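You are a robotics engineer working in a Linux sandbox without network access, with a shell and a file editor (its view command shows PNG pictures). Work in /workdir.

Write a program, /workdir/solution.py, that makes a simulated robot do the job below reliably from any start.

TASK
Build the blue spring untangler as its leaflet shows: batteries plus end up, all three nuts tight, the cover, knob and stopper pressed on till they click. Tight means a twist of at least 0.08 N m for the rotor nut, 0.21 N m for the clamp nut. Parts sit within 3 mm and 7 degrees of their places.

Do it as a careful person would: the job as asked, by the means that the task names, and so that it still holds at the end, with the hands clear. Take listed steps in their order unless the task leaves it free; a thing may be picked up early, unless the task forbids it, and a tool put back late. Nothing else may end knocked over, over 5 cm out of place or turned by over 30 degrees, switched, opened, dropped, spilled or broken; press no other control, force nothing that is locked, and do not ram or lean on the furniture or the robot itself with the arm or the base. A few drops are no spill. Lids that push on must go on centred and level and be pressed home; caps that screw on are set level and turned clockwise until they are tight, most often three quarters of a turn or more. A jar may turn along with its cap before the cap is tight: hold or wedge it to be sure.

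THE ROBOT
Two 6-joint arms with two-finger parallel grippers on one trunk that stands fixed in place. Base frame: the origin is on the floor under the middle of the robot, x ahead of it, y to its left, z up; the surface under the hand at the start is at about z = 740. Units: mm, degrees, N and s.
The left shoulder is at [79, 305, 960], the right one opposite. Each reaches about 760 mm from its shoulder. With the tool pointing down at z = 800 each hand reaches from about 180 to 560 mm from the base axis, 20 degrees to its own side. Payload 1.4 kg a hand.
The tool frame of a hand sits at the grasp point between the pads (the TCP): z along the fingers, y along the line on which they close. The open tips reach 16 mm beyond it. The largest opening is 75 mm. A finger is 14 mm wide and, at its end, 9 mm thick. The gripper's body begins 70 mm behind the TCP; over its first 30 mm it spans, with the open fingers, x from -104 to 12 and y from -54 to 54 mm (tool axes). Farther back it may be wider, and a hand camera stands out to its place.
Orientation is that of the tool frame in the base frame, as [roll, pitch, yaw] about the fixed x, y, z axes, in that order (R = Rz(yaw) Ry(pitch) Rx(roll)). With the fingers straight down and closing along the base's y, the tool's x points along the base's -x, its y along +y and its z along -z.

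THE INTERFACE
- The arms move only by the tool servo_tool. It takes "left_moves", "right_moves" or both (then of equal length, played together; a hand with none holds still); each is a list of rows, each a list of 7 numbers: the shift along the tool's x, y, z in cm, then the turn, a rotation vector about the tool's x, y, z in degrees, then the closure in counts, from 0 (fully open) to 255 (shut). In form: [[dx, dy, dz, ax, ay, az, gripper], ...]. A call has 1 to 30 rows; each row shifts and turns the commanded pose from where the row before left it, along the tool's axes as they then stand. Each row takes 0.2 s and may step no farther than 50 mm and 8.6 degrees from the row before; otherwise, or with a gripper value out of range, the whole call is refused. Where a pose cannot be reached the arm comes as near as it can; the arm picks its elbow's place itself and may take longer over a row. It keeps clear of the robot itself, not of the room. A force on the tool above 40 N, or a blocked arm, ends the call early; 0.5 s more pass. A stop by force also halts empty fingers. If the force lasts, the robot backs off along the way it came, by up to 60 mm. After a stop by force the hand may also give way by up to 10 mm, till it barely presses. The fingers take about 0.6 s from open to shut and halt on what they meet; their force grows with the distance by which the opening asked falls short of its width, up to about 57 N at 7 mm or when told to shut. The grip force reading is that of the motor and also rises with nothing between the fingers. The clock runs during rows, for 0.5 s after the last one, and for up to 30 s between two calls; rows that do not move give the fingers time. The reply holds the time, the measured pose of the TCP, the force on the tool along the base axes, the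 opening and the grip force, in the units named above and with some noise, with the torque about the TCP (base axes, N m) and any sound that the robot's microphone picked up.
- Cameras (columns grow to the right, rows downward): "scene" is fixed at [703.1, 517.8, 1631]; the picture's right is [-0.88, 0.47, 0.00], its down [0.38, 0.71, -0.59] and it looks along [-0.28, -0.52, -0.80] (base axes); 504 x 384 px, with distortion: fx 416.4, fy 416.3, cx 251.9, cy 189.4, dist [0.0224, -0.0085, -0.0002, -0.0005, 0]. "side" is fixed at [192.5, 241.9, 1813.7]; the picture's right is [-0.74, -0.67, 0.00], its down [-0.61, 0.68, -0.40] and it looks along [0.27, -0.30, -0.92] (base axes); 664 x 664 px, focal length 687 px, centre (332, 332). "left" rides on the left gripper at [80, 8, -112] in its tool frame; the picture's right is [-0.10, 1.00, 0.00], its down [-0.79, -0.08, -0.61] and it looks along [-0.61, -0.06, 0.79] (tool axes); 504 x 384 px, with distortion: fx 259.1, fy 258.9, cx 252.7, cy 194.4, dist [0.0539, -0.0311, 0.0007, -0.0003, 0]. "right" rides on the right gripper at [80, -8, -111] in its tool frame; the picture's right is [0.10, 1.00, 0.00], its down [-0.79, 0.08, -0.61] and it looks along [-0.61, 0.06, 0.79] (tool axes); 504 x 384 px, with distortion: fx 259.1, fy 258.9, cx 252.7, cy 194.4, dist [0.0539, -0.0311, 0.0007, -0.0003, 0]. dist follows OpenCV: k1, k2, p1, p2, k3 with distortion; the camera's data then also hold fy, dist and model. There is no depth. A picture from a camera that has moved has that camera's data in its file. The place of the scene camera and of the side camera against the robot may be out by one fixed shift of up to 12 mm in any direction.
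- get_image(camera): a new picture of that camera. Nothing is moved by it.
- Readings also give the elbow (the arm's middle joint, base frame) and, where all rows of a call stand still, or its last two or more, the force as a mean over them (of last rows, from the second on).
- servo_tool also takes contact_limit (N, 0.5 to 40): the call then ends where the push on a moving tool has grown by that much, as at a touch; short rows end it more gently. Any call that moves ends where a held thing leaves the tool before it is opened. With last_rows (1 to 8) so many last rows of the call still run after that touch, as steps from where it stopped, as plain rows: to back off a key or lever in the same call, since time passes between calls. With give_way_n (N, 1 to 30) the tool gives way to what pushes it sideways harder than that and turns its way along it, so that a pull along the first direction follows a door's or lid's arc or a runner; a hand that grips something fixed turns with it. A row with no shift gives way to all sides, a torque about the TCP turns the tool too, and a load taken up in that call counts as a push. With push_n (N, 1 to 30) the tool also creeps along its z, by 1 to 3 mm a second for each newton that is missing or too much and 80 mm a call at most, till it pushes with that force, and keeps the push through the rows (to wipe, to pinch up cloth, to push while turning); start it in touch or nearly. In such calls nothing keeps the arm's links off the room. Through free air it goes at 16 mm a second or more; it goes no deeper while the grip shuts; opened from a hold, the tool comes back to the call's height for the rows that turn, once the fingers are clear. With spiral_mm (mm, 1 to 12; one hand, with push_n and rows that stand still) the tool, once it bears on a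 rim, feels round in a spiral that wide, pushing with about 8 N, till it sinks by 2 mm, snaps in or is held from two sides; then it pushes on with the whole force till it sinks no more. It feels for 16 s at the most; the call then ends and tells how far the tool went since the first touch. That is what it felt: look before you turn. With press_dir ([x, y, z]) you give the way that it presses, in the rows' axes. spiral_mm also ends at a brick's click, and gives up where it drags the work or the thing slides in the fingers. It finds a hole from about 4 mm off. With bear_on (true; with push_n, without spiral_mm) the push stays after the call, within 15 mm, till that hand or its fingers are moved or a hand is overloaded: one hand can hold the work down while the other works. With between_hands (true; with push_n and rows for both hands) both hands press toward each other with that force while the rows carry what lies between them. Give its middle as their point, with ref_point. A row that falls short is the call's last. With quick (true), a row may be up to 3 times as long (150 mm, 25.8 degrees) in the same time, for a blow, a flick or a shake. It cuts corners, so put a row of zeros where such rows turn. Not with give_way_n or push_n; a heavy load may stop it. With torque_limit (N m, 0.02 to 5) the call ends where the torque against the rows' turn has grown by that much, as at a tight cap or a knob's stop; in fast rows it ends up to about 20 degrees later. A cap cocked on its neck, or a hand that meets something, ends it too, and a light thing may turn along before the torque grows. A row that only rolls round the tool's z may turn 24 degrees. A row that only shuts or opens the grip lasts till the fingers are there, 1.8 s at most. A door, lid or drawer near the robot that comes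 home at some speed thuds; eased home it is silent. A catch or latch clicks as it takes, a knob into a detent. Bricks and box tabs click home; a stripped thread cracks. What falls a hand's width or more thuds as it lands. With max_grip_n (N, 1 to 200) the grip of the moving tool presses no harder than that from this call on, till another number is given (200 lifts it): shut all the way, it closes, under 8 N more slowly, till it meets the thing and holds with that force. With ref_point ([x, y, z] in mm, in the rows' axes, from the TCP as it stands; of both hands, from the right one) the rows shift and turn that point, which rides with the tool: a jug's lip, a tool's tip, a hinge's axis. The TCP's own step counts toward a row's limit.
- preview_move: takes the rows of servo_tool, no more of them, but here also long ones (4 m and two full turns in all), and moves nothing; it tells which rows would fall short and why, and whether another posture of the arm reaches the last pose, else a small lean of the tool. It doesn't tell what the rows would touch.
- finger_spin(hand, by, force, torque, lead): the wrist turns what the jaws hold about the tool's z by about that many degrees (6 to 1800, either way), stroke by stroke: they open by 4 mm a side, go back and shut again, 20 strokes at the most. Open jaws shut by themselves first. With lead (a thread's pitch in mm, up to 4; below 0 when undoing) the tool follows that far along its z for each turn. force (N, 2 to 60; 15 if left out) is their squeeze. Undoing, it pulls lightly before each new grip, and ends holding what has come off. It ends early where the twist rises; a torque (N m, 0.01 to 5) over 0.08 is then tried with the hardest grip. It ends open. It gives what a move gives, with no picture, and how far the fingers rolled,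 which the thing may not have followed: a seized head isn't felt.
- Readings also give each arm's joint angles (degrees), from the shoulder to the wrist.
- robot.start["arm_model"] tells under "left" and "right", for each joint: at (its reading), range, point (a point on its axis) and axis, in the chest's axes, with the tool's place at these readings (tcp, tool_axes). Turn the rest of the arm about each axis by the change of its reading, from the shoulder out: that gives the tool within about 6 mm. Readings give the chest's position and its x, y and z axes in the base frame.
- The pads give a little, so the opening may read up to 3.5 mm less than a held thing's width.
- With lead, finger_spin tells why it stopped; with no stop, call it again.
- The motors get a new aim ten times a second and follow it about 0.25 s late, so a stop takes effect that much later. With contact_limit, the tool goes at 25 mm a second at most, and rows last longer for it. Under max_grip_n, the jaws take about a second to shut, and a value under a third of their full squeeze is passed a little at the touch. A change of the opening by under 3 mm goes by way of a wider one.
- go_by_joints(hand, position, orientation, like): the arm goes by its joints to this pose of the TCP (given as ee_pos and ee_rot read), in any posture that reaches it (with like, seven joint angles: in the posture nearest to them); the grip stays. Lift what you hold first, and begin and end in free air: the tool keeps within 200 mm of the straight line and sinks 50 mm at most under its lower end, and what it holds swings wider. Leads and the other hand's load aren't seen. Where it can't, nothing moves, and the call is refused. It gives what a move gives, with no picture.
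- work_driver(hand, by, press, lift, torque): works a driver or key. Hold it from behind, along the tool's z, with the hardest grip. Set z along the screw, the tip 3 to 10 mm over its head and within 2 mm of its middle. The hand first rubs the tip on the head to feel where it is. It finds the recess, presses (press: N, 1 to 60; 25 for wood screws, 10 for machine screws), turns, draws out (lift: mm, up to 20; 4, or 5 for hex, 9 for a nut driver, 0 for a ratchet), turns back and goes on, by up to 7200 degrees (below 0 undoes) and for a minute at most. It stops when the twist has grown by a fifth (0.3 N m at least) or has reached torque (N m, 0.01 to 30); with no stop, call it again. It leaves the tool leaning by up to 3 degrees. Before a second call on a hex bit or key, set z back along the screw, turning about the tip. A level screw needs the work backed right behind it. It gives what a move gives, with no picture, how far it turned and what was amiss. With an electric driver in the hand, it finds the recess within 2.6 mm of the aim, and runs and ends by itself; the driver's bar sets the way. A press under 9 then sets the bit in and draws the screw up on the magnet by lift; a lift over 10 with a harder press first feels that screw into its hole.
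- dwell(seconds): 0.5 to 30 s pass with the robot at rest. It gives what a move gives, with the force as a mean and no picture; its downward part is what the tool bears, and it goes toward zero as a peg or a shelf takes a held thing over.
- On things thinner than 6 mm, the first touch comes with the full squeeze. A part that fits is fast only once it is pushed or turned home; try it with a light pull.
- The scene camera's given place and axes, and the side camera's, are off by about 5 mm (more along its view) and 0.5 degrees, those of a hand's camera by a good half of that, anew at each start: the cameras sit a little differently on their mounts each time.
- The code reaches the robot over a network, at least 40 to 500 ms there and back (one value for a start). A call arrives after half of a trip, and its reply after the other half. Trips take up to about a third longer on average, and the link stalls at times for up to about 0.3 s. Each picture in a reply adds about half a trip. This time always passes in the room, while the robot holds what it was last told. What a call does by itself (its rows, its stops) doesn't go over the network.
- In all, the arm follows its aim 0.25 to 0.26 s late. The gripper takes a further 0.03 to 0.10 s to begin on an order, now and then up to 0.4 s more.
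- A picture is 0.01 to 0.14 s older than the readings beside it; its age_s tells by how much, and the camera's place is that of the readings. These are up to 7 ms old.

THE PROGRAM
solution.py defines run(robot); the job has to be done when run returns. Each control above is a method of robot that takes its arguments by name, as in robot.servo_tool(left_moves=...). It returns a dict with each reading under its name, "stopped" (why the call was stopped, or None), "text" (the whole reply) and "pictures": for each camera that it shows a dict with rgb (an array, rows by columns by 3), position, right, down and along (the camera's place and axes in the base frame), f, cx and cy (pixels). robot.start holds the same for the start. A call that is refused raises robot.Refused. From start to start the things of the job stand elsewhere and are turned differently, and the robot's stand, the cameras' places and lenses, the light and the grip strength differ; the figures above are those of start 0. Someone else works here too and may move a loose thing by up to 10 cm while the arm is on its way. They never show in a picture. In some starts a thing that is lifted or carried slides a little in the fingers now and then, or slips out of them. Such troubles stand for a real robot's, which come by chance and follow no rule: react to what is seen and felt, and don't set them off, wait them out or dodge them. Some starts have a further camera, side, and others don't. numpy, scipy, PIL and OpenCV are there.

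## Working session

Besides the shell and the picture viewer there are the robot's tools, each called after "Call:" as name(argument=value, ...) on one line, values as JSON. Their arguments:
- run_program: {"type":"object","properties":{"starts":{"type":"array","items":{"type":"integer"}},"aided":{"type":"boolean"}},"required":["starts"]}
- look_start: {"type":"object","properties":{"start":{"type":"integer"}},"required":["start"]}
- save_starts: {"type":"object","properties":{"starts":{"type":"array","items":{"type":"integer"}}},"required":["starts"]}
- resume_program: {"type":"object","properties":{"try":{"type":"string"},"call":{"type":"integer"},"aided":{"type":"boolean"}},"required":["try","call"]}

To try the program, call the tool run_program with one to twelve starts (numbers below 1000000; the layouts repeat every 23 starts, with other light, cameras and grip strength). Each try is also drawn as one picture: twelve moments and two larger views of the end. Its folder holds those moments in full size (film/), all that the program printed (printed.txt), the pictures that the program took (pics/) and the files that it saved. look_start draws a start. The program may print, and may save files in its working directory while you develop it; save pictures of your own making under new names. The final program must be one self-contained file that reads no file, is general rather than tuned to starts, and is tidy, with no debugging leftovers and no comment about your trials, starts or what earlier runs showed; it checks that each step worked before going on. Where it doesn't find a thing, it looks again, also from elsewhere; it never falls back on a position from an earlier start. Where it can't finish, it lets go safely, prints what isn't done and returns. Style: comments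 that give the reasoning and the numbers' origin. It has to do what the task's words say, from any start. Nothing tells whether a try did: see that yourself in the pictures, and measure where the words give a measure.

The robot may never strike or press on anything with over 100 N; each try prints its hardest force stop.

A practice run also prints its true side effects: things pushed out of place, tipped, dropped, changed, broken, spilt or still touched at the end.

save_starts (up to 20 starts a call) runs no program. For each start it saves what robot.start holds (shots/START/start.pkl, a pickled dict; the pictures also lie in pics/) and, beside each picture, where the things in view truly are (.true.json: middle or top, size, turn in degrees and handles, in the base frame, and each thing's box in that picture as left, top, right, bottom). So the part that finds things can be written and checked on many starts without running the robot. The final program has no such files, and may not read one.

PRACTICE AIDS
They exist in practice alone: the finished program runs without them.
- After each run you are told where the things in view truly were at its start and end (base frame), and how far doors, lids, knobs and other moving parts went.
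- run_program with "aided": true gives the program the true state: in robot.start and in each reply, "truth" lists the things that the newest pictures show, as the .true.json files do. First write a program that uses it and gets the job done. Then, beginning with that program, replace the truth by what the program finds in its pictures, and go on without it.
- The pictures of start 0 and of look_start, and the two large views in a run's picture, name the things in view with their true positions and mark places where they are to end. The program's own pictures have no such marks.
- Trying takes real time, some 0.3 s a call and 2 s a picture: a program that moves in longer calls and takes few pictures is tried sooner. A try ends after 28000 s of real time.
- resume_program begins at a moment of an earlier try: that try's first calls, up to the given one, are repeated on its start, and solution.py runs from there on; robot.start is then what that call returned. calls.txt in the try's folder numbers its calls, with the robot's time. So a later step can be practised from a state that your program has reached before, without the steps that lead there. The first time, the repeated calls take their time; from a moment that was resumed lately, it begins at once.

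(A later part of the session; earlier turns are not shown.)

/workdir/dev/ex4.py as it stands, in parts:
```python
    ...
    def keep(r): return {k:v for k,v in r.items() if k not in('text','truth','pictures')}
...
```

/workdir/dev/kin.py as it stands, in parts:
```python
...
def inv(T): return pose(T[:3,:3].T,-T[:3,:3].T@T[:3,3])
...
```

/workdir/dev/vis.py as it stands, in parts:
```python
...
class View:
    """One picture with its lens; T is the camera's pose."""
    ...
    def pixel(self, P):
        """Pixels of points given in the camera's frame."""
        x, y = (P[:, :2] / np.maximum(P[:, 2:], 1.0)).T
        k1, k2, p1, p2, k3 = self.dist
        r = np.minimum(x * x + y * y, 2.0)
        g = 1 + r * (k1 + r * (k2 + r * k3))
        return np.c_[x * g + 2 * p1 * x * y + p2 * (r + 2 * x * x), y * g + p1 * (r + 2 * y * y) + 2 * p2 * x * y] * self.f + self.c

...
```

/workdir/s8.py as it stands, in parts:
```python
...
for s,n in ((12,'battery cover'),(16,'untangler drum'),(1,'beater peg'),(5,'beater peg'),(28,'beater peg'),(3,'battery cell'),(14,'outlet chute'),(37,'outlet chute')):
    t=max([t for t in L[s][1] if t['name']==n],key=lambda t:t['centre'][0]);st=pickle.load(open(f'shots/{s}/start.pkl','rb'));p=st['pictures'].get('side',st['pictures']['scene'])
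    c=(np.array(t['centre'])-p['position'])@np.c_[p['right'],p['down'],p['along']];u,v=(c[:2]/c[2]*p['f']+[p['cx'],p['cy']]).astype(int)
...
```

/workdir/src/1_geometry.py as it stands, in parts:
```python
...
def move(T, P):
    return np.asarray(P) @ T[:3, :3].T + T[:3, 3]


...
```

```bash
cd /workdir; cat dev/vis.py; cat dev/kin.py
```

```text
# ---------------------------------------------------------------- meshes
def move(T, P):
    return np.asarray(P) @ T[:3, :3].T + T[:3, 3]


class Mesh:
    """Triangles (for what hides what) and edges (for what shows in a picture)."""

    def __init__(self, *pieces):
        V, F, tone, n = [], [], [], 0
        for v, f, *rest in pieces:
            V.append(v)
            F.append(f + n)
            tone.append(np.full(len(f), rest[0] if rest else 1.0))
            n += len(v)
        self.V, self.F = np.vstack(V), np.vstack(F)
        a, b, c = (self.V[self.F[:, k]] for k in range(3))
        N = np.cross(b - a, c - a)
        area = np.linalg.norm(N, axis=1)
        self.F, self.N = self.F[area > 1e-6], (N / np.maximum(area, 1e-9)[:, None])[area > 1e-6]
        self.tone = np.concatenate(tone)[area > 1e-6]
        sides = {}
        for k, f in enumerate(self.F.tolist()):
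            for i, j in ((0, 1), (1, 2), (2, 0)):
                sides.setdefault((min(f[i], f[j]), max(f[i], f[j])), []).append(k)
        E = np.array([e + tuple(fs) for e, fs in sides.items() if len(fs) == 2])
        bend = (self.N[E[:, 2]] * self.N[E[:, 3]]).sum(1)
        self.E, self.crease = E[bend < 0.99995], bend[bend < 0.99995] < 0.6


def loft(rings, closed=True, tube=False):
    """Skin over rings that run anticlockwise, from the bottom up the outside."""
    m, n = len(rings), len(rings[0])
    F = []
    for i in range(m if tube else m - 1):
        for j in range(n if closed else n - 1):
            a, b, c, d = i * n + j, i * n + (j + 1) % n, (i + 1) % m * n + (j + 1) % n, (i + 1) % m * n + j
            F += [(a, b, c), (a, c, d)]
    if not tube:
        for j in range(1, n - 1):
            F += [(0, j + 1, j), ((m - 1) * n, (m - 1) * n + j, (m - 1) * n + j + 1)]
    elif not closed:
        for i in range(1, m - 1):
            F += [(0, i * n, (i + 1) * n), (n - 1, (i + 2) * n - 1, (i + 1) * n - 1)]
    return np.vstack(rings).astype(float), np.array(F)


def lathe(profile, at=(0, 0), tube=False, n=32, arc=None):
    a = np.radians(np.linspace(*arc, n) if arc else np.arange(n) * 360 / n)
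    return loft([np.c_[at[0] + r * np.cos(a), at[1] + r * np.sin(a), np.full(n, z)] for r, z in profile], not arc, tube)


def block(x0, x1, y0, y1, profile, corner=0.0, tube=False):
    """A rectangle swept along a profile of (inset, height), with round corners if asked."""
    rings = []
    for inset, z in profile:
        r = max(corner - inset, 0.05) if corner else 0.0
        ring = []
        for k, (x, y) in enumerate(((x1, y1), (x0, y1), (x0, y0), (x1, y0))):
            sx, sy = (1, -1, -1, 1)[k], (1, 1, -1, -1)[k]
            for a in np.radians(90 * k + np.linspace(0, 90, 4)) if corner else [0.0]:
                ring.append((x - sx * (inset + r) + r * math.cos(a), y - sy * (inset + r) + r * math.sin(a), z))
        rings.append(np.array(ring))
    return loft(rings, True, tube)


def eased(r, z0, z1, e, sign=-1):
    """Side profile from z0 to z1 whose upper edge is rounded with radius e."""
    return [(r, z0)] + [(r + sign * e * (1 - math.cos(a)), z1 - e + e * math.sin(a)) for a in np.radians([0, 30, 60, 90])]


# ---------------------------------------------------------------- pictures
class View:
    """One picture with its lens; T is the camera's pose."""

    def __init__(self, pic, T=None):
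        self.rgb = pic['rgb']
        self.T = cam_of(pic) if T is None else T
        self.f = np.array([pic['f'], pic.get('fy', pic['f'])])
        self.c = np.array([pic['cx'], pic['cy']])
        self.dist = np.array(pic.get('dist', np.zeros(5)), float)
        self.size = np.array(self.rgb.shape[1::-1])
        self.hidden = np.zeros(self.rgb.shape[:2], np.uint8)
        # the root evens out edges in light and shade; hue differences count double
        root = np.sqrt(cv2.GaussianBlur(self.rgb.astype(np.float32), (0, 0), 0.55) + 8) * 12
        grey = root.mean(2, keepdims=True)
        self.img = grey * 0.7 + (root - grey) * 1.6

    def pixel(self, P):
        """Pixels of points given in the camera's frame."""
        x, y = (P[:, :2] / np.maximum(P[:, 2:], 1.0)).T
        k1, k2, p1, p2, k3 = self.dist
        r = np.minimum(x * x + y * y, 2.0)
        g = 1 + r * (k1 + r * (k2 + r * k3))
        return np.c_[x * g + 2 * p1 * x * y + p2 * (r + 2 * x * x), y * g + p1 * (r + 2 * y * y) + 2 * p2 * x * y] * self.f + self.c

    def rays(self, uv):
        """Directions in the camera's frame through pixels."""
        uv = np.atleast_2d(uv).astype(float)
        d = np.c_[(uv - self.c) / self.f, np.ones(len(uv))]
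        for _ in range(4):
            d[:, :2] += (uv - self.pixel(d * 100)) / self.f
        return d

    def on_plane(self, uv, z):
        d = self.rays(uv) @ self.T[:3, :3].T
        return self.T[:3, 3] + d * ((z - self.T[2, 3]) / np.minimum(d[:, 2], -1e-3))[:, None]

    def sample(self, img, uv):
        uv = uv.astype(np.float32)
        return cv2.remap(img, uv[..., 0], uv[..., 1], cv2.INTER_LINEAR, borderMode=cv2.BORDER_REPLICATE)

    def free(self, uv):
        ok = ((uv > 2) & (uv < self.size - 3)).all(1)
        ij = np.clip(uv + 0.5, 0, self.size - 1).astype(int)
        return ok & (self.hidden[ij[:, 1], ij[:, 0]] == 0)

    def paint(self, mesh, T, mask=None, value=1):
        """Fill the mesh's outline; T is its pose in the camera's frame."""
        mask = np.zeros_like(self.hidden) if mask is None else mask
        V = move(T, mesh.V)
        uv = np.clip(self.pixel(V) * 16, -3e4, 3e4).round().astype(np.int32)
        front = ((mesh.N @ T[:3, :3].T) * V[mesh.F[:, 0]]).sum(1) < 0
        for f in mesh.F[front & (V[mesh.F, 2] > 15).all(1)]:
            cv2.fillConvexPoly(mask, uv[f], value, 8, 4)
        return mask


def cast(P, mesh, T):
    """For rays through the points P (camera frame): the first face met (-1: none) and how far along (1: at P)."""
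    tri = move(T, mesh.V)[mesh.F]
    N = mesh.N @ T[:3, :3].T
    d = (N * tri[:, 0]).sum(1)
    use = np.flatnonzero((d < 0) & (tri[:, :, 2] > 5).all(1))
    if len(P) and len(use):
        uv, at = tri[use, :, :2] / tri[use, :, 2:], P[:, :2] / P[:, 2:]
        use = use[(uv.max(1) > at.min(0)).all(1) & (uv.min(1) < at.max(0)).all(1)]
    face, far = np.full(len(P), -1), np.full(len(P), np.inf)
    if len(P) and len(use):
        tri, Q = tri[use], P.astype(np.float32)
        hit = Q @ np.cross(tri[:, 0], tri[:, 1]).T.astype(np.float32) <= 0
        hit &= Q @ np.cross(tri[:, 1], tri[:, 2]).T.astype(np.float32) <= 0
        hit &= Q @ np.cross(tri[:, 2], tri[:, 0]).T.astype(np.float32) <= 0
        i, k = np.nonzero(hit)
        t = d[use[k]] / np.minimum((P[i] * N[use[k]]).sum(1), -1e-9)
        order = np.argsort(-t)
        face[i[order]], far[i[order]] = use[k[order]], t[order]
    return face, far


class Edges:
    """The points on a mesh's edges that the camera sees, with the brighter side where that is known."""

    def __init__(self, view, mesh, T, others=(), step=3.0, shade=True):
        eye = inv(T)[:3, 3]
        front = (mesh.N * (eye - mesh.V[mesh.F[:, 0]])).sum(1) > 0
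        fa, fb = front[mesh.E[:, 2]], front[mesh.E[:, 3]]
        use = np.flatnonzero((fa != fb) | (fa & fb & mesh.crease))
        A, B = (move(T, mesh.V[mesh.E[use, k]]) for k in (0, 1))
        length = np.minimum(np.linalg.norm(view.pixel(A) - view.pixel(B), axis=1), 600) * (np.minimum(A[:, 2], B[:, 2]) > 20)
        total = np.cumsum(length)
        s = np.arange(step / 2, total[-1] if len(total) else 0, step)
        k = np.searchsorted(total, s)
        t = (1 - (total[k] - s) / length[k])[:, None]
        C = A[k] * (1 - t) + B[k] * t
        ok = view.free(view.pixel(C))
        scene = ((mesh, T),) + tuple(others)
        for m, X in scene:
            ok[ok] = (1 - cast(C[ok], m, X)[1]) * np.linalg.norm(C[ok], axis=1) < 0.6
        self.ends, self.t, C, D = mesh.E[use[k[ok]], :2], t[ok], C[ok], (B - A)[k[ok]]
        self.P, self.D = move(inv(T), C), D @ T[:3, :3] / np.linalg.norm(D, axis=1, keepdims=True)
        self.sign, self.weight, self.n = np.zeros(len(C)), np.ones(len(C)), len(C)
        if shade and self.n:
            # light comes from above: a level face is about twice as bright as an upright one of the same stuff
            uv, n, _ = self.frame(view, T)
            rays = view.rays(np.vstack([uv + 0.7 * n, uv - 0.7 * n])) * 100
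            near, light, slope, owner = np.full(len(rays), np.inf), np.zeros(len(rays)), np.zeros(len(rays)), np.full(len(rays), -1)
            for i, (m, X) in enumerate(scene):
                face, far = cast(rays, m, X)
                new = far < near
                near[new], owner[new] = far[new], i
                slope[new] = m.N[face[new]] @ X[:3, :3].T @ view.T[2, :3]
                light[new] = m.tone[face[new]] * (0.5 + 0.5 * np.clip(slope[new], -0.4, 1))
            (a, b), (sa, sb), (oa, ob) = light.reshape(2, -1), slope.reshape(2, -1), owner.reshape(2, -1)
            inner = (oa == 0) & (ob == 0) & (a > 0) & (b > 0)
            clear = np.abs(a - b) > 0.2 * np.maximum(a, b)
            self.sign = np.sign(a - b) * (inner & clear)
            self.weight[inner & ~clear] = np.where(np.maximum(sa, sb) > 0.9, 0.0, 0.3)[inner & ~clear]
            self.weight[(oa == 0) & (ob == 0) & (a * b == 0)] = 0.6
            for name in ('ends', 't', 'P', 'D', 'sign'):
                setattr(self, name, getattr(self, name)[self.weight > 0])
            self.weight = self.weight[self.weight > 0]
            self.n = len(self.P)

    def frame(self, view, T):
        """Pixels, the edges' normals in the picture, and the shift along them per mm of the mesh's axes."""
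        C = move(T, self.P)
        uv = view.pixel(C)
        G = np.stack([view.pixel(C + 0.1 * e) - uv for e in T[:3, :3].T], 2) * 10
        t = np.einsum('nij,nj->ni', G, self.D)
        t /= np.linalg.norm(t, axis=1, keepdims=True) + 1e-9
        n = np.c_[-t[:, 1], t[:, 0]]
        return uv, n, np.einsum('ni,nij->nj', n, G)

    def peaks(self, view, uv, n, reach):
        """Along each normal: the offsets (px) of the sharpest changes of colour, and their strengths."""
        s = np.arange(-reach - 1, reach + 1.01, 0.5)
        line = uv[:, None] + s[None, :, None] * n[:, None]
        t = np.c_[n[:, 1], -n[:, 0]][:, None]
        prof = sum(view.sample(view.img, line + k * t) for k in (-1.2, 0, 1.2)) / 3
        step = prof[:, 2:] - prof[:, :-2]
        g = np.linalg.norm(step, axis=2) * (step.sum(2) * self.sign[:, None] >= 0)
        a, b, c = g[:, :-2], g[:, 1:-1], g[:, 2:]
        peak = (b > a) & (b >= c)
        return s[2:-2] + 0.25 * (a - c) / np.minimum(a - 2 * b + c, -1e-6) * peak, b * peak


def twist(x):
    return pose(rotv(x[3:]), x[:3])


def untwist(T):
    return np.r_[T[:3, 3], logr(T[:3, :3])]


def fit_pose(view, mesh, T, prior, others=(), start=None, sigmas=(3, 2, 1.2, 0.7), step=3.0):
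    """Pose of the mesh in the camera's frame that lays its edges on the picture's.

    T is the expected pose and prior its information matrix (mesh axes, mm and rad).
    Returns the pose, the information that the picture gave, and the share of edge points that found an edge.
    """
    X = T if start is None else start
    H, share = np.zeros((6, 6)), 0.0
    for i, sigma in enumerate(sigmas):
        if i % 2 == 0:
            edges = Edges(view, mesh, X, others, step)
        if edges.n < 8:
            return X, np.zeros((6, 6)), 0.0
        uv, n, G = edges.frame(view, X)
        where, power = edges.peaks(view, uv, n, math.ceil(2.5 * sigma))
        like = power ** 2 / (power ** 2 + 25) * np.sqrt(power / 10)
        J = np.c_[G, np.cross(edges.P, G)]
        gap = untwist(inv(T) @ X)
        x = np.zeros(6)
        for k in range(5):
            e = where - (J @ x)[:, None]
            w = like * np.exp(-0.5 * (e / (sigma * (1 - 0.08 * k))) ** 2)
            mass = w.sum(1)
            r = (w * e).sum(1) / (mass + 1e-9)
            # neighbouring points err together, hence one pixel for each and not the 0.3 px that they scatter
            weight = mass / (mass + 0.3) * edges.weight * step / 3 / max(sigma, 1.0)
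            H = J.T @ (J * weight[:, None])
            x += np.linalg.solve(H + prior + 1e-6 * np.eye(6), J.T @ (weight * r) - prior @ (gap + x))
        X = X @ twist(x)
        share = float(np.average(((power > 2.5) & (np.abs(e) < 0.9)).any(1), weights=edges.weight))
    return X, H, share


def best_shift(view, mesh, T, reach, others=(), step=4.0):
    """Turn the camera (up to reach px) so that most of the mesh's edges lie on edges of their direction."""
    edges = Edges(view, mesh, T, others, step, shade=False)
    if edges.n < 8:
        return T, 0.0
    if not hasattr(view, 'steep'):
        soft = cv2.GaussianBlur(view.img, (0, 0), 0.8)
        gx, gy = cv2.Sobel(soft, -1, 1, 0, scale=0.125), cv2.Sobel(soft, -1, 0, 1, scale=0.125)
        g = [np.linalg.norm(gx * math.cos(a) + gy * math.sin(a), axis=2) for a in np.arange(8) * math.pi / 8]
        g = [np.maximum(g[k] - g[(k + 4) % 8], 0) for k in range(8)]
        view.steep = np.array([cv2.GaussianBlur(x / (x + 4) * (view.hidden == 0), (0, 0), 1.0) for x in g], np.float32)
    uv, n, _ = edges.frame(view, T)
    bins = np.round(np.arctan2(n[:, 1], n[:, 0]) / (math.pi / 8)).astype(int) % 8
    padded = np.pad(view.steep, ((0, 0), (reach, reach), (reach, reach)))
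    score = np.zeros((2 * reach + 1,) * 2, np.float32)
    for k, (u, v) in zip(bins, uv.round().astype(int)):
        score += padded[k, v:v + 2 * reach + 1, u:u + 2 * reach + 1]
    v, u = np.unravel_index(np.argmax(score), score.shape)
    a, b = (unit(r) for r in view.rays([uv.mean(0), uv.mean(0) + (u - reach, v - reach)]))
    return pose(rotv(np.cross(a, b))) @ T, float(score.max() / edges.n)


def spread(mm, deg):
    """Information matrix of independent errors."""
    return np.diag(1 / np.r_[np.ones(3) * mm, np.radians(np.ones(3) * deg)] ** 2)
import math, time, pickle
import numpy as np, cv2
from scipy.spatial.transform import Rotation as Rot

def unit(v):
    v=np.asarray(v,float); return v/np.linalg.norm(v)
def rotv(v): return cv2.Rodrigues(np.asarray(v,float))[0]
def logr(R): return Rot.from_matrix(R).as_rotvec()
def Rx(d): return rotv([math.radians(d),0,0])
def Ry(d): return rotv([0,math.radians(d),0])
def Rz(d): return rotv([0,0,math.radians(d)])
def pose(R=None,p=(0,0,0)):
    T=np.eye(4); T[:3,3]=p
    if R is not None: T[:3,:3]=R
    return T
def inv(T): return pose(T[:3,:3].T,-T[:3,:3].T@T[:3,3])
DOWN=np.diag([-1.,1,-1])
SH={'left':np.array([60.,300,960]),'right':np.array([60.,-300,960])}
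LO=np.array([-148,-88,2,-88,-88,-118.]);HI=np.array([148,118,175,88,88,118.])
def q_of(hand,j):
    s=1 if hand=='left' else -1
    return np.array([-s*j[0],j[1],j[3],j[4],s*(j[5]-90),s*j[6]],float)
def j_of(hand,q):
    s=1 if hand=='left' else -1
    return [float(x) for x in (-s*q[0],q[1],0,q[2],q[3],90+s*q[4],s*q[5])]
def chain(hand,q):
    T=pose(Rz(q[0]),SH[hand]);F=[T]
    for R,p in ((Ry(q[1]),(20,0,0)),(Ry(q[2]-90),(0,0,264)),(Ry(q[3]-90),(245,0,60)),(Rx(q[4]),(0,0,-74)),(Rz(q[5]),(0,0,0)),(DOWN,(-44,0,-166.3))):
        T=T@pose(R,p);F.append(T)
    return F
def fk(hand,q): return chain(hand,q)[-1]
def ik(hand,T):
    W=T[:3,3]+T[:3,:3]@[-44,0,-166.3]-SH[hand]
    yaw=math.degrees(math.atan2(W[1],W[0]))
    M=Rz(-yaw)@T[:3,:3]@DOWN
    p=math.atan2(M[0,2],M[2,2]);a4=math.degrees(math.asin(-M[1,2]));a5=math.degrees(math.atan2(M[1,0],M[1,1]))
    r=math.hypot(W[0],W[1])-20+74*math.sin(p);z=W[2]+74*math.cos(p)
    L2=math.hypot(245,60);d=math.hypot(r,z)
    c=(d*d-264**2-L2**2)/(2*264*L2)
    if abs(c)>1: return None
    b=math.acos(c)
    sh=math.degrees(math.atan2(r,z)-math.atan2(L2*math.sin(b),264+L2*c))
    el=math.degrees(b)+math.degrees(math.atan2(60,245))
    q=np.array([yaw,sh,el,180+math.degrees(p)-sh-el,a4,a5])
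    return q if (q>=LO).all() and (q<=HI).all() else None
def tool_of(r,hand): return pose(Rot.from_euler('xyz',r[hand+'_ee_rot'],degrees=True).as_matrix(),r[hand+'_ee_pos'])
def cam_of(p): return pose(np.c_[p['right'],p['down'],p['along']],p['position'])
TC={h:pose(np.array([[-.098*s,.9952,0],[-.786,-.077*s,-.6132],[-.6104,-.06*s,.7898]]).T,(79.7,8*s,-111.2)) for h,s in (('left',1),('right',-1))}
for h in TC:
    u,_,v=np.linalg.svd(TC[h][:3,:3]);TC[h][:3,:3]=u@v
def look_pose(hand,target,az,el,dist,roll=0,up=10):
    """tool pose so that the camera sees target from heading az, el deg below horizontal"""
    f=np.array([math.cos(math.radians(az))*math.cos(math.radians(el)),math.sin(math.radians(az))*math.cos(math.radians(el)),-math.sin(math.radians(el))])
    r=np.array([-math.sin(math.radians(az)),math.cos(math.radians(az)),0])
    R=np.c_[r,np.cross(f,r),f]@Rz(roll)@Rx(-up)
    return pose(R,np.array(target)-dist*f)@inv(TC[hand])
def euler(T): return [float(x) for x in Rot.from_matrix(T[:3,:3]).as_euler('xyz',degrees=True)]
```

```bash
cd /workdir; cat fitbase.py | head -80; cat dev/dbg.py; cat t19.py | head -70; cat p1.py | head -50; ls runs runs/006_start18 | head -40
```

```text
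for f in ('kin','vis','dbg'): exec(open(f'dev/{f}.py').read())
P0=dict(px0=-118,px1=44,py0=-65,py1=130,pz=8,pe=1.,hx0=-60,hx1=36,hy0=-57.5,hy1=57.5,hz=52,he=3.,kx0=-105,kx1=-59,ky0=71,ky1=117,kz=23,ke=2.,kx=-82,ky=94,kr=2.5,kt=33,
 bx=4.3,by=102,ba=33,bb=16.5,bz=40,bw=2.5,oa=36.5,ob=20,oz=31,cx=-91.4,ca=23.6,cb=26.2,cz=11,cw=2,sx=-49.4,sa=7.7,sb=11.4,sz=58.7,sw=2.5,post=45.7,postr=4,postz=140.6,thr=120,shz=82,shr=3,sqa=5,sqb=5,sqz=69,ri=27.7,ro=31,rz=58,ra=140,ch=1.)
def base_mesh(p):
    globals().update(p)
    frame=lambda x,a,b,z0,z1,w,y=0:block(x-a,x+a,y-b,y+b,[(0,z0),(0,z1),(w-ch,z1),(w,z1-ch),(w,z0)],tube=True)
    pcs=[block(px0,px1,py0,py1,eased(0,0,pz,pe,1),pe),block(hx0,hx1,hy0,hy1,eased(0,pz,hz,he,1),he),block(kx0,kx1,ky0,ky1,eased(0,pz,kz,ke,1),ke),
      (*lathe([(kr,kz),(kr,kt-.7),(kr-.7,kt)],(kx,ky),n=12),0),block(bx-oa,bx+oa,by-ob,by+ob,[(0,pz),(0,oz),(ob-bb,oz),(ob-bb,pz)],tube=True),
      (*frame(bx,ba,bb,pz,bz,bw,by),.35),(*block(bx-1.5,bx+1.5,by-bb+bw,by+bb-bw,[(0,pz),(0,bz-.5)]),.35),frame(cx,ca,cb,pz,cz,cw),frame(sx,sa,sb,hz,sz,sw),
      *[(*lathe([(postr,hz),(postr,postz-1),(postr-1,postz)],(0,s*post),n=16),0) for s in (1,-1)],(*lathe([(shr,sqz),(shr,shz-.8),(shr-.8,shz)],n=12),0),(*block(-sqa,sqa,-sqb,sqb,[(0,hz),(0,sqz-1),(1,sqz)]),0),
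      lathe([(ro,hz),(ro,rz),(ri+ch,rz),(ri,rz-ch),(ri,hz)],tube=True,arc=(-ra,ra),n=28)]
    return Mesh(*pcs)
def hand_mask(v,h,w=75):
    poly=np.array([(186,153),(196,160),(190,215),(182,274),(252,274),(252,288),(308,290),(310,165),(322,160),(345,200),(436,283),(385,350),(385,384),(95,384),(95,350),(52,290),(62,268),(140,205)],float)
    if h=='left': poly[:,0]=509-poly[:,0]
    cv2.fillPoly(v.hidden,[poly.astype(np.int32)],1);v.hidden=cv2.dilate(v.hidden,np.ones((9,9)))
def blue_centre(v):
    hsv=cv2.cvtColor(v.rgb,cv2.COLOR_RGB2HSV)
    m=((hsv[...,0]>95)&(hsv[...,0]<112)&(hsv[...,1]>70)).astype(np.uint8)
    m=cv2.morphologyEx(m,cv2.MORPH_OPEN,np.ones((5,5)))
    n,l,st,c=cv2.connectedComponentsWithStats(m);return v.on_plane(c[1+np.argmax(st[1:,4])],770)[0]
def find_base(st,M):
    v=View(st['pictures']['scene']);c=blue_centre(v);best=None
    for yaw in (-16,-8,0,8,16):
        B=pose(Rz(yaw),np.r_[c[:2],740]-Rz(yaw)@[-33,28,0]);T,sc=best_shift(v,M,inv(v.T)@B,10,step=2.)
        T,H,sh=fit_pose(v,M,inv(v.T)@B,spread((30,30,5),(.5,.5,8)),start=T,sigmas=(2,1.2,1,.7),step=2.)
        if best is None or sh>best[0]: best=(sh,v.T@T)
    B=best[1];return pose(Rz(math.degrees(math.atan2(B[1,0],B[0,0]))),(*B[:2,3],740)),best[0]
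if __name__=='__main__':
    M=base_mesh(P0);data=[];ims=[]
    runs=[(0,pickle.load(open('shots/0/start.pkl','rb')),[('right','base',a,b['pictures']['right']) for a,b in pickle.load(open('runs/005_start0/log.pkl','rb'))[:9]])]
    runs+=[(s,*pickle.load(open(f'runs/006_start{s}/log.pkl','rb'))[:2]) for s in (18,5,14,10)]
    for s,st,LOG in runs:
        B,sh=find_base(st,M);print(s,B[:3,3],np.degrees(logr(B[:3,:3])),sh)
        for i,(h,tag,r,p) in enumerate(LOG):
            if tag!='base': continue
            v=View(p);hand_mask(v,h);T0=inv(v.T)@B;best=None
            for roll in (-4,0,4):
                T,sc=best_shift(v,M,pose(Rz(roll))@T0,75)
                T,H,sh=fit_pose(v,M,T,spread(30,8),sigmas=(4,3,2,1.5,1,.7))
                if best is None or sh>best[0]: best=(sh,T)
            sh,T=best;C=B@inv(T);tr,rd=C@inv(TC[h]),v.T@inv(TC[h]);q=ik(h,rd);qt=ik(h,tr)
            print(s,i,h[0],round(sh,2),(tr-rd)[:3,3].round(1),np.degrees(logr(tr[:3,:3]@rd[:3,:3].T)).round(1),None if q is None else q.round(),None if q is None or qt is None else (qt-q).round(1),'mv',np.linalg.norm((rd-tool_of(r,h))[:3,3]).round(1))
            data.append((s,i,h,r,p,B,T,sh));ims.append(draw(v,[(M,T)],2,(60,0,460,280)))
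    pickle.dump(data,open('basefits.pkl','wb'));sheet(ims[0:9:2]+ims[10::14],3,'v/a.png')
def draw(view,items,k=3,crop=None,gamma=.75,others=()):
    im=cv2.resize((255*(view.rgb/255.)**gamma).astype('uint8'),None,fx=k,fy=k,interpolation=cv2.INTER_CUBIC)[...,::-1].copy()
    for i,(m,T) in enumerate(items):
        e=Edges(view,m,T,tuple(items[:i])+tuple(items[i+1:])+tuple(others),step=2.)
        for (u,v),oo in zip(view.pixel(move(T,e.P)),e.sign==0): cv2.circle(im,(int(((u+.5)*k-.5)*16),int(((v+.5)*k-.5)*16)),10 if k<5 else 16,(0,255,0) if oo else (0,0,255),-1,cv2.LINE_AA,4)
    if crop is not None:
        x0,y0,x1,y1=[int(c*k) for c in crop];im=cv2.copyMakeBorder(im,2000,2000,2000,2000,0)[y0+2000:y0+2000+int((crop[3]-crop[1])*k+.5),x0+2000:x0+2000+int((crop[2]-crop[0])*k+.5)]
    return np.ascontiguousarray(im[::-1,::-1])
def sheet(ims,n,f):
    h=max(i.shape[0] for i in ims);w=max(i.shape[1] for i in ims)
    ims=[cv2.copyMakeBorder(i,0,h-i.shape[0],0,w-i.shape[1],0) for i in ims]
    ims+=[ims[0]*0]*(-len(ims)%n)
    cv2.imwrite(f,np.vstack([np.hstack(ims[i:i+n]) for i in range(0,len(ims),n)]))
np.set_printoptions(precision=2,suppress=True,linewidth=170)
exec(open('parts0.py').read())
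ZS=(16,7,-12,-35,-56)
p=dict(tz=15,g=0,a0=4.5,a1=6,a2=7.5,a3=9.5,a4=12,b0=4.5,b1=11,b2=24,b3=42,b4=75,t0=2,t1=3.,t2=6.5,t3=13,t4=19)
def finger(p,s,w):
    rings=[]
    for k,z in reversed(list(enumerate((p.tz,)+ZS[1:]))):
        a,b,t=(p[c+str(k)] for c in 'abt');y=w/2+p.g
        ring=[(a,y,z),(a,y+t,z),(-b,y+t*.5,z),(-b,y,z)];ring=np.array(ring)*[1,s,1];rings.append(ring[::s])
    return loft(rings)
def hand_mesh(p,w):
    p=P(p);return Mesh(finger(p,1,w),finger(p,-1,w))
groups=[]
for s in (2,6,8,20):
    st,LOG,FR=pickle.load(open(f'runs/008_start{s}/log.pkl','rb'))
    for hh in SH:
        vs=[]
        for h,tag,r,pic,n in LOG:
            if tag!='finger' or r[h+'_width']<10 or h!=hh: continue
            v=View(pic);v.hidden[240:]=1;vs.append((v,r[h+'_width']))
        T=inv(TC[hh]);groups.append(dict(vs=vs,T=T,T0=T))
# pose error is a shift and turn of the camera
free=[k for k in p if k not in('b0','b1','b2','b3','b4','a4')];p0=dict(p)
for s in (3,3,2.5,2,2,1.5,1.5,1.2,1,1,.8,.8):
    A=np.eye(len(free))/2**2;b=-np.array([p[k]-p0[k] for k in free])/2**2;rs=[]
    M=hand_mesh(p,50);dV=np.stack([(hand_mesh({**p,k:p[k]+.02},50).V-M.V)/.02 for k in free],2);sol=[]
    for g in groups:
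        pr=spread(1.5,.3);Hh=pr.copy();C=0;gb=-pr@untwist(inv(g['T0'])@g['T']);X=g['T']
        for v,w in g['vs']:
            M=hand_mesh(p,w);E=Edges(v,M,X,(),3,shade=False);uv,n,G=E.frame(v,X)
            m=v.paint(M,X);sil=(v.sample(m.astype(np.float32),(uv+2*n)[None])[0]<.5)|(v.sample(m.astype(np.float32),(uv-2*n)[None])[0]<.5)
            e,t,Pp=E.ends,E.t,E.P;dP=dV[e[:,0]]*(1-t[:,:,None])+dV[e[:,1]]*t[:,:,None]
            where,power=E.peaks(v,uv,n,math.ceil(2.5*s))
            w=power**2/(power**2+25)*np.sqrt(power/10)*np.exp(-.5*(where/s)**2);m=w.sum(1);r=(w*where).sum(1)/(m+1e-9);W=m/(m+.3)*sil
            J=np.c_[G,np.cross(Pp,G)];Js=np.einsum('ni,nik->nk',G,dP);rs.append((W*r*r).sum()/W.sum())
            Hh+=J.T@(J*W[:,None]);C=C+Js.T@(J*W[:,None]);gb+=J.T@(W*r);A+=Js.T@(Js*W[:,None]);b+=Js.T@(W*r)
        Hp=np.linalg.inv(Hh);A-=C@Hp@C.T;b-=C@Hp@gb;sol.append((Hp,gb,C))
    d=np.clip(np.linalg.solve(A,b),-2,2)
    for g,(Hp,gb,C) in zip(groups,sol): g['T']=g['T']@twist(Hp@(gb-C.T@d))
    for k,x in zip(free,d): p[k]+=float(x)
print({k:round(x,1) for k,x in p.items()},np.sqrt(np.mean(rs)));pickle.dump(p,open('handfit.pkl','wb'))
for g in groups: print(untwist(inv(g['T0'])@g['T'])*[1,1,1,57,57,57])
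ims=[draw(g['vs'][k][0],[(hand_mesh(p,g['vs'][k][1]),g['T'])],4,(130,140,370,250),gamma=.5) for g,k in ((groups[4],0),(groups[5],3))]
sheet(ims,2,'v/a.png')
import sys,time,pickle
for f in ('1_geometry','2_shapes','5_planner'): exec(open(f'src/{f}.py').read())
np.set_printoptions(precision=1,suppress=True,linewidth=170)
L=pickle.load(open('layouts.pkl','rb'))
KN={'battery cell':CELL,'beater peg':PEG,'spacer ring':SPACER,'beater rotor':ROTOR,'untangler drum':DRUM,'outlet chute':SLIDE,'spring cup':BIN,'drum plate':PLATE,'feed hopper':HOPPER,'battery cover':COVER,'speed knob':DIAL,'rotor nut':ROTOR_NUT,'clamp nut':CLAMP_NUT}
def true_base(s):
    x,y=L[s][0][:2,3];return shift(535.4 if x<560 else 585.4,round((y-8-54.5)/50)*50+54.5,740)
def true_pose(t):
    k=KN[t['name']];R=Rz(t['yaw']+(0 if k is CLAMP_NUT else 90))
    if t['tilt']>10: return shift(*t['centre'][:2],740)@R@k.rests[1]
    return shift(*t['centre'][:2],t['foot_top_z'][0])@R
class A:
    def __init__(s,side): s.side=side
    def joints(s,T): return backward(s.side,T)
class Bf:
    def __init__(s,B): s.B=B
    def base(s): return s.B
def desc(c):
    T=c.start@c.G;U=c.end@c.G;f=lambda T:f"{bearing(-T[:3,0]+T[:3,2]*0):.0f}/{math.degrees(math.asin(-T[2,0])):.0f}"
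    return f"{'LR'[c.arm.side<0]} {c.cost:.0f} {f(T)}>{f(U)}"
if __name__=='__main__':
  for s in [int(a) for a in sys.argv[1:]] or range(23):
    B=true_base(s);b=Bench(Bf(B),[A(1),A(-1)]);t0=time.time()
    b.parts=[Part(KN[t['name']],inv(B)@true_pose(t)) for t in L[s][1]];b.parts.append(Part(STOPPER,shift(-250,-400,0)));out=[]
    def do(p,c):
        p.T=inv(B)@c.end
        if lean(p.T)<10: p.T=shift(*p.T[:2,3],0)@Rz(bearing(p.T[:,0]))
    for k in range(4):
        p=b.hemmed_in()
        if p is None: break
        c=b.aside(p,b.obstacles(p));out.append(f'early {p.kind.name} '+(desc(c) if c else 'NONE'))
        if c is None: break
        do(p,c)
    for st in b.steps:
        p=min([p for p in b.parts if p.kind is st.kind and not p.fitted],key=lambda p:lean(p.T));txt=[]
        for k in range(5):
            o,c,final=b.plan(p,st)
            if c is None: txt.append(f'NONE at {p.T[:2,3]} r={min(norm((B@p.T)[:2,3]-shoulder(x)[:2]) for x in (1,-1)):.0f}');break
            txt.append(('' if o is p else o.kind.name+' ')+desc(c)+('' if np.allclose(c.G,c.reach) else ' skew%.0f'%np.degrees(norm(untwist(inv(c.G)@c.reach)[3:]))));do(o,c)
            if final: break
        p.T=b.seat(st);p.fitted=True;st.part=p
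        if len(txt)>1 or c is None or c.cost>12: out.append(f"{st.kind.name}: "+' | '.join(txt))
    print(s,B[:2,3],f'{time.time()-t0:.0f}s','; '.join(out),flush=True)
runs:
002_start1
004_start0
005_start0
006_start10
006_start14
006_start18
006_start5
007_start0
007_start13
007_start3
008_start2
008_start20
008_start6
008_start8

runs/006_start18:
calls.txt
film
film.png
log.pkl
pics
printed.txt
solution.py
```

View /workdir/start0/pics/000_scene.png

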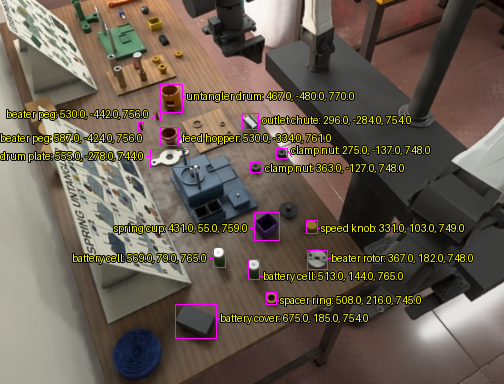

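```bash
cd /workdir; cat > v1.py <<'E'
import pickle,cv2,numpy as np
V=pickle.load(open('views006.pkl','rb'))
from collections import Counter
print(Counter((v[0],v[2]) for v in V))
vs=[v for v in V if v[0]==5 and v[2]!='base']
for v in vs: print(v[1],v[2],v[4][:3,3].round(),v[4][:3,2].round(2))
ims=[np.ascontiguousarray(v[3]['rgb'][::-1,::-1,::-1]) for v in vs[:12:2]]
cv2.imwrite('v/a.png',np.vstack([np.hstack(ims[:3]),np.hstack(ims[3:6])]))
print(V[0][5][0])
E
python3 v1.py; cat dev/ex2.py | head -60
```

```text
Counter({(18, 'base'): 16, (14, 'base'): 15, (10, 'base'): 14, (5, 'base'): 11, (18, 'battery cell'): 4, (18, 'beater peg'): 4, (5, 'battery cell'): 4, (5, 'clamp nut'): 4, (5, 'beater peg'): 4, (14, 'beater peg'): 4, (10, 'battery cell'): 4, (14, 'battery cell'): 3, (14, 'clamp nut'): 3, (10, 'clamp nut'): 3, (18, 'beater rotor'): 2, (18, 'spring cup'): 2, (18, 'battery cover'): 2, (18, 'untangler drum'): 2, (18, 'outlet chute'): 2, (18, 'speed knob'): 2, (18, 'rotor nut'): 2, (18, 'clamp nut'): 2, (5, 'beater rotor'): 2, (5, 'spring cup'): 2, (5, 'speed knob'): 2, (5, 'rotor nut'): 2, (5, 'untangler drum'): 2, (5, 'outlet chute'): 2, (5, 'drum plate'): 2, (5, 'feed hopper'): 2, (14, 'spring cup'): 2, (14, 'feed hopper'): 2, (14, 'speed knob'): 2, (14, 'rotor nut'): 2, (10, 'spacer ring'): 2, (10, 'beater rotor'): 2, (10, 'spring cup'): 2, (10, 'speed knob'): 2, (10, 'beater peg'): 2, (10, 'untangler drum'): 2, (10, 'outlet chute'): 2, (10, 'battery cover'): 2, (10, 'rotor nut'): 2, (18, 'spacer ring'): 1, (5, 'spacer ring'): 1, (5, 'battery cover'): 1, (14, 'beater rotor'): 1, (14, 'untangler drum'): 1, (14, 'outlet chute'): 1})
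left battery cell [282. 284. 920.] [ 0.93 -0.09 -0.36]
left battery cell [273. 183. 886.] [ 0.9   0.38 -0.22]
left battery cell [459. 329. 924.] [ 0.93  0.05 -0.36]
left battery cell [463. 227. 879.] [ 0.83  0.51 -0.23]
left spacer ring [532. 375. 902.] [ 0.92  0.13 -0.38]
left beater rotor [245. 293. 871.] [ 0.93 -0.07 -0.36]
left beater rotor [209. 295. 899.] [ 0.93 -0.07 -0.36]
left spring cup [344. 313. 916.] [ 0.93  0.01 -0.36]
left spring cup [346. 213. 877.] [ 0.84  0.49 -0.23]
left battery cover [454. 274. 913.] [ 0.93 -0.07 -0.36]
left speed knob [243. 247. 904.] [ 0.88 -0.3  -0.36]
left speed knob [212. 149. 872.] [ 0.96  0.17 -0.21]
left rotor nut [327. 155. 895.] [ 0.7  -0.4  -0.59]
left rotor nut [292. 176. 867.] [ 0.8  -0.46 -0.39]
left clamp nut [277. 142. 892.] [ 0.63 -0.5  -0.59]
left clamp nut [244. 167. 865.] [ 0.73 -0.57 -0.39]
left clamp nut [324.  82. 893.] [ 0.6  -0.54 -0.59]
left clamp nut [294. 107. 865.] [ 0.69 -0.61 -0.38]
right beater peg [ 536. -283.  886.] [ 0.9   0.04 -0.42]
right beater peg [ 494. -284.  877.] [ 0.86  0.03 -0.51]
right beater peg [ 368. -266.  913.] [ 0.88  0.09 -0.47]
right beater peg [ 374. -359.  868.] [ 0.75  0.58 -0.31]
right untangler drum [ 324. -301.  915.] [ 0.87  0.01 -0.49]
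right untangler drum [ 321. -393.  879.] [ 0.81  0.49 -0.32]
right outlet chute [ 455. -185.  874.] [ 0.83  0.26 -0.49]
right outlet chute [ 416. -195.  897.] [ 0.82  0.25 -0.52]
right drum plate [ 511. -252.  858.] [ 0.85  0.11 -0.51]
right drum plate [ 473. -255.  881.] [ 0.84  0.1  -0.54]
right feed hopper [ 328. -261.  910.] [ 0.87  0.12 -0.48]
right feed hopper [ 342. -354.  871.] [ 0.74  0.6  -0.3 ]
{'name': 'battery cell', 'centre': [428.0, 136.0, 765.0], 'size': [25.0, 25.0, 50.0], 'yaw': -47.0, 'tilt': 0, 'foot_top_z': [740.0, 790.0]}
LOG=[];LAST=[None];FR=[]
def run(robot):
    T0=time.time();print('wall',T0)
    p=robot.start['pictures']['scene']
    hsv=cv2.cvtColor(p['rgb'],cv2.COLOR_RGB2HSV)
    m=((hsv[...,0]>95)&(hsv[...,0]<112)&(hsv[...,1]>70)).astype(np.uint8)
    m=cv2.morphologyEx(m,cv2.MORPH_OPEN,np.ones((5,5)))
    n,l,st,c=cv2.connectedComponentsWithStats(m);u,v=c[1+np.argmax(st[1:,4])]
    r=cam_of(p)[:3,:3]@[(u-p['cx'])/p['f'],(v-p['cy'])/p['f'],1];B=p['position']+r*(765-p['position'][2])/r[2]
    things=robot.start['truth']
    cur={h:tool_of(robot.start,h) for h in SH}
    def go(h,T):
        q=ik(h,T)
        if q is None: return None
        try: r=robot.go_by_joints(hand=h,position=[float(x) for x in T[:3,3]],orientation=euler(T),like=j_of(h,q))
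        except robot.Refused as e: print('refused',e);return None
        LAST[0]=r;cur[h]=T;FR.append((h,'go',q,{k:v for k,v in r.items() if k not in('text','truth')}));return r
    def snap(h,tag):
        r=robot.get_image(camera=h);LOG.append((h,tag,{k:v for k,v in LAST[0].items() if k!='text'},r['pictures'][h]));return r
    def safe(T):
        for pt in ((0,40,16),(0,-40,16),(0,0,16),(-104,54,-70),(-104,-54,-70),(12,54,-70),(12,-54,-70),(95,0,-105)):
            w=T[:3,:3]@pt+T[:3,3]
            if w[2]<770: return False
            if abs(w[0]-B[0]-30)<110 and abs(w[1]-B[1]+20)<130 and w[2]<885: return False
            if w[0]>B[0]+110+(w[2]-740)*.5: return False
            for t in things:
                if np.hypot(w[0]-t['centre'][0],w[1]-t['centre'][1])<70 and w[2]<t['foot_top_z'][1]+20: return False
        return True
    def hop(h,T):
        if ik(h,T) is None or not safe(T): return None
        for X in (cur[h],T):
            if X[2,3]<890:
                U=X.copy();U[2,3]=900
                for k in range(8):
                    if ik(h,U) is not None: break
                    U[:2,3]-=15*unit((U[:3,3]-SH[h])[:2])
                if X is T or np.linalg.norm((cur[h]-T)[:3,3])>100:
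                    if np.linalg.norm((cur[h]-T)[:3,3])>100: go(h,U)
        return go(h,T)
    park={h:fk(h,[45*s,-10,100,60,0,0]) for h,s in (('left',1),('right',-1))}
    for h in SH: go(h,park[h])
    for h in SH:
        a0=math.degrees(math.atan2(B[1]-SH[h][1],B[0]-SH[h][0]))
        for da,el,dist,roll in ((0,55,300,0),(35,50,290,0),(-35,50,290,0),(0,35,300,0),(0,20,330,0),(70,40,300,0),(-70,40,300,0),(0,45,300,25),(0,45,300,-25),(20,45,400,0),(-20,60,340,0),(0,65,300,0),(100,50,300,0),(-100,50,300,0)):
            if hop(h,look_pose(h,B+[0,0,15],a0+da,el,dist,roll,12)): snap(h,'base')
        for t in things:
            c=np.array(t['centre'])
            if (c[1]>0)!=(h=='left'): continue
            a0=math.degrees(math.atan2(c[1]-SH[h][1],c[0]-SH[h][0]));k=0
            for da,el,dist in ((0,55,170),(50,35,150),(-50,35,150),(0,30,150),(0,40,180),(0,40,230),(30,30,230)):
                if k<2 and hop(h,look_pose(h,c,a0+da,el,dist,0,17)): snap(h,t['name']);k+=1
        U=cur[h].copy();U[2,3]=920;go(h,U)
        go(h,park[h])
    pickle.dump((robot.start,LOG,FR),open('log.pkl','wb'))
    print('wall',time.time()-T0,len(LOG))
```

View /workdir/v/a.png

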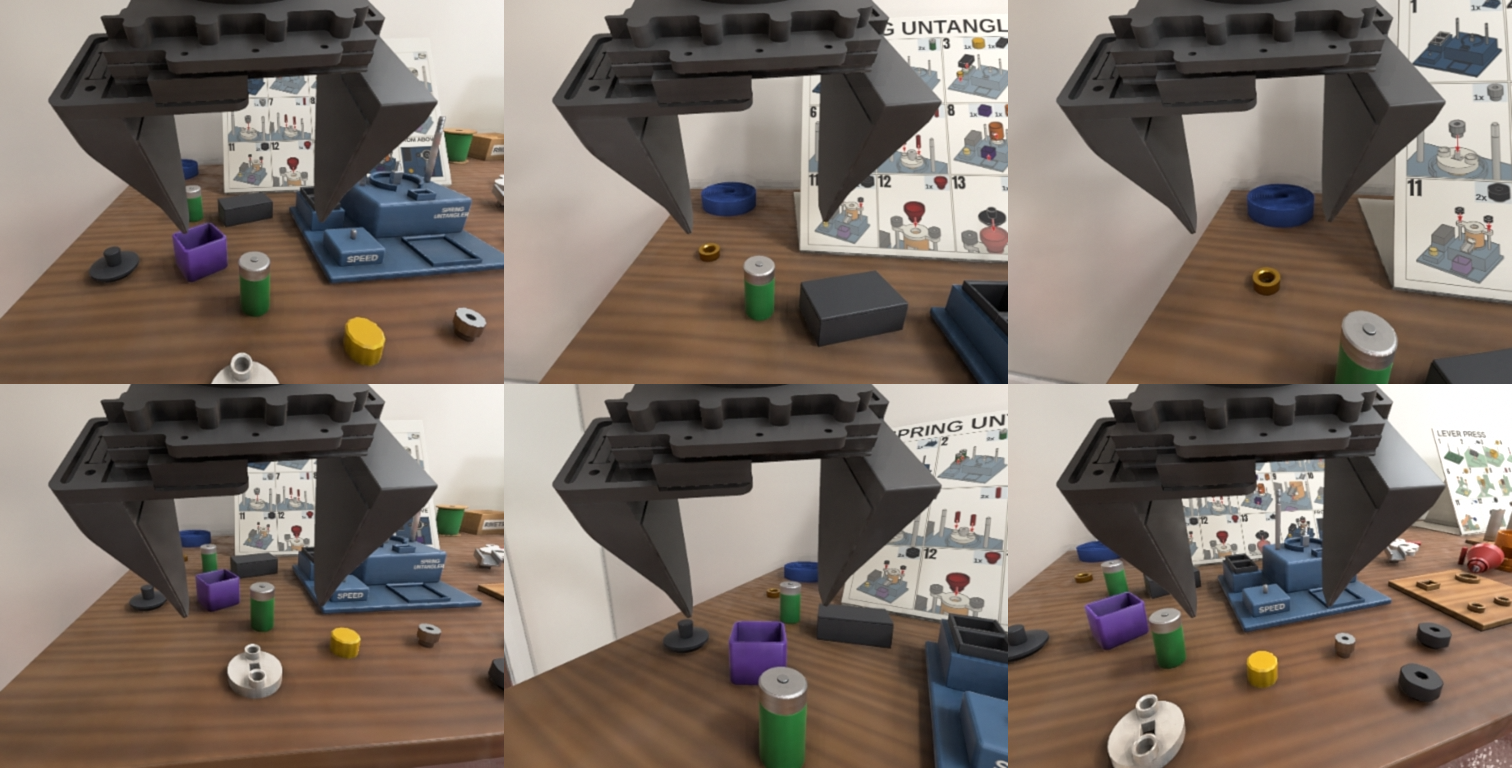

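```bash
cd /workdir; cat > v2.py <<'E'
import pickle,cv2,numpy as np
for f in ('kin','vis'): exec(open(f'dev/{f}.py').read())
st=pickle.load(open('shots/18/start.pkl','rb'));print(st['pictures'].keys())
for s in range(40):
    st=pickle.load(open(f'shots/{s}/start.pkl','rb'))
    if s==0 or (s in(2,11,12,14,18) and 'side' in st['pictures']): keep=st;k=s
print(k);ims=[]
for c in ('scene','side'):
    v=View(keep['pictures'][c]);k=2 if c=='scene' else 1.157
    im=cv2.resize((255*(v.rgb/255.)**.6).astype('uint8')[...,::-1],None,fx=k,fy=k)
    for z,col in ((740,(0,255,0)),):
      for x in range(-100,301,100):
        for y in range(-500,501,100):
            u=v.pixel(move(inv(v.T),[[x,y,z]]))[0]*k;cv2.circle(im,(int(u[0]),int(u[1])),2,col,-1)
            if y in(0,-400,400):cv2.putText(im,f'{x},{y}',(int(u[0]),int(u[1])),0,.35,col)
    ims.append(im[:768])
cv2.imwrite('v/a.png',np.hstack(ims))
E
python3 v2.py
```

```text
dict_keys(['scene', 'right', 'left', 'side'])
18
```

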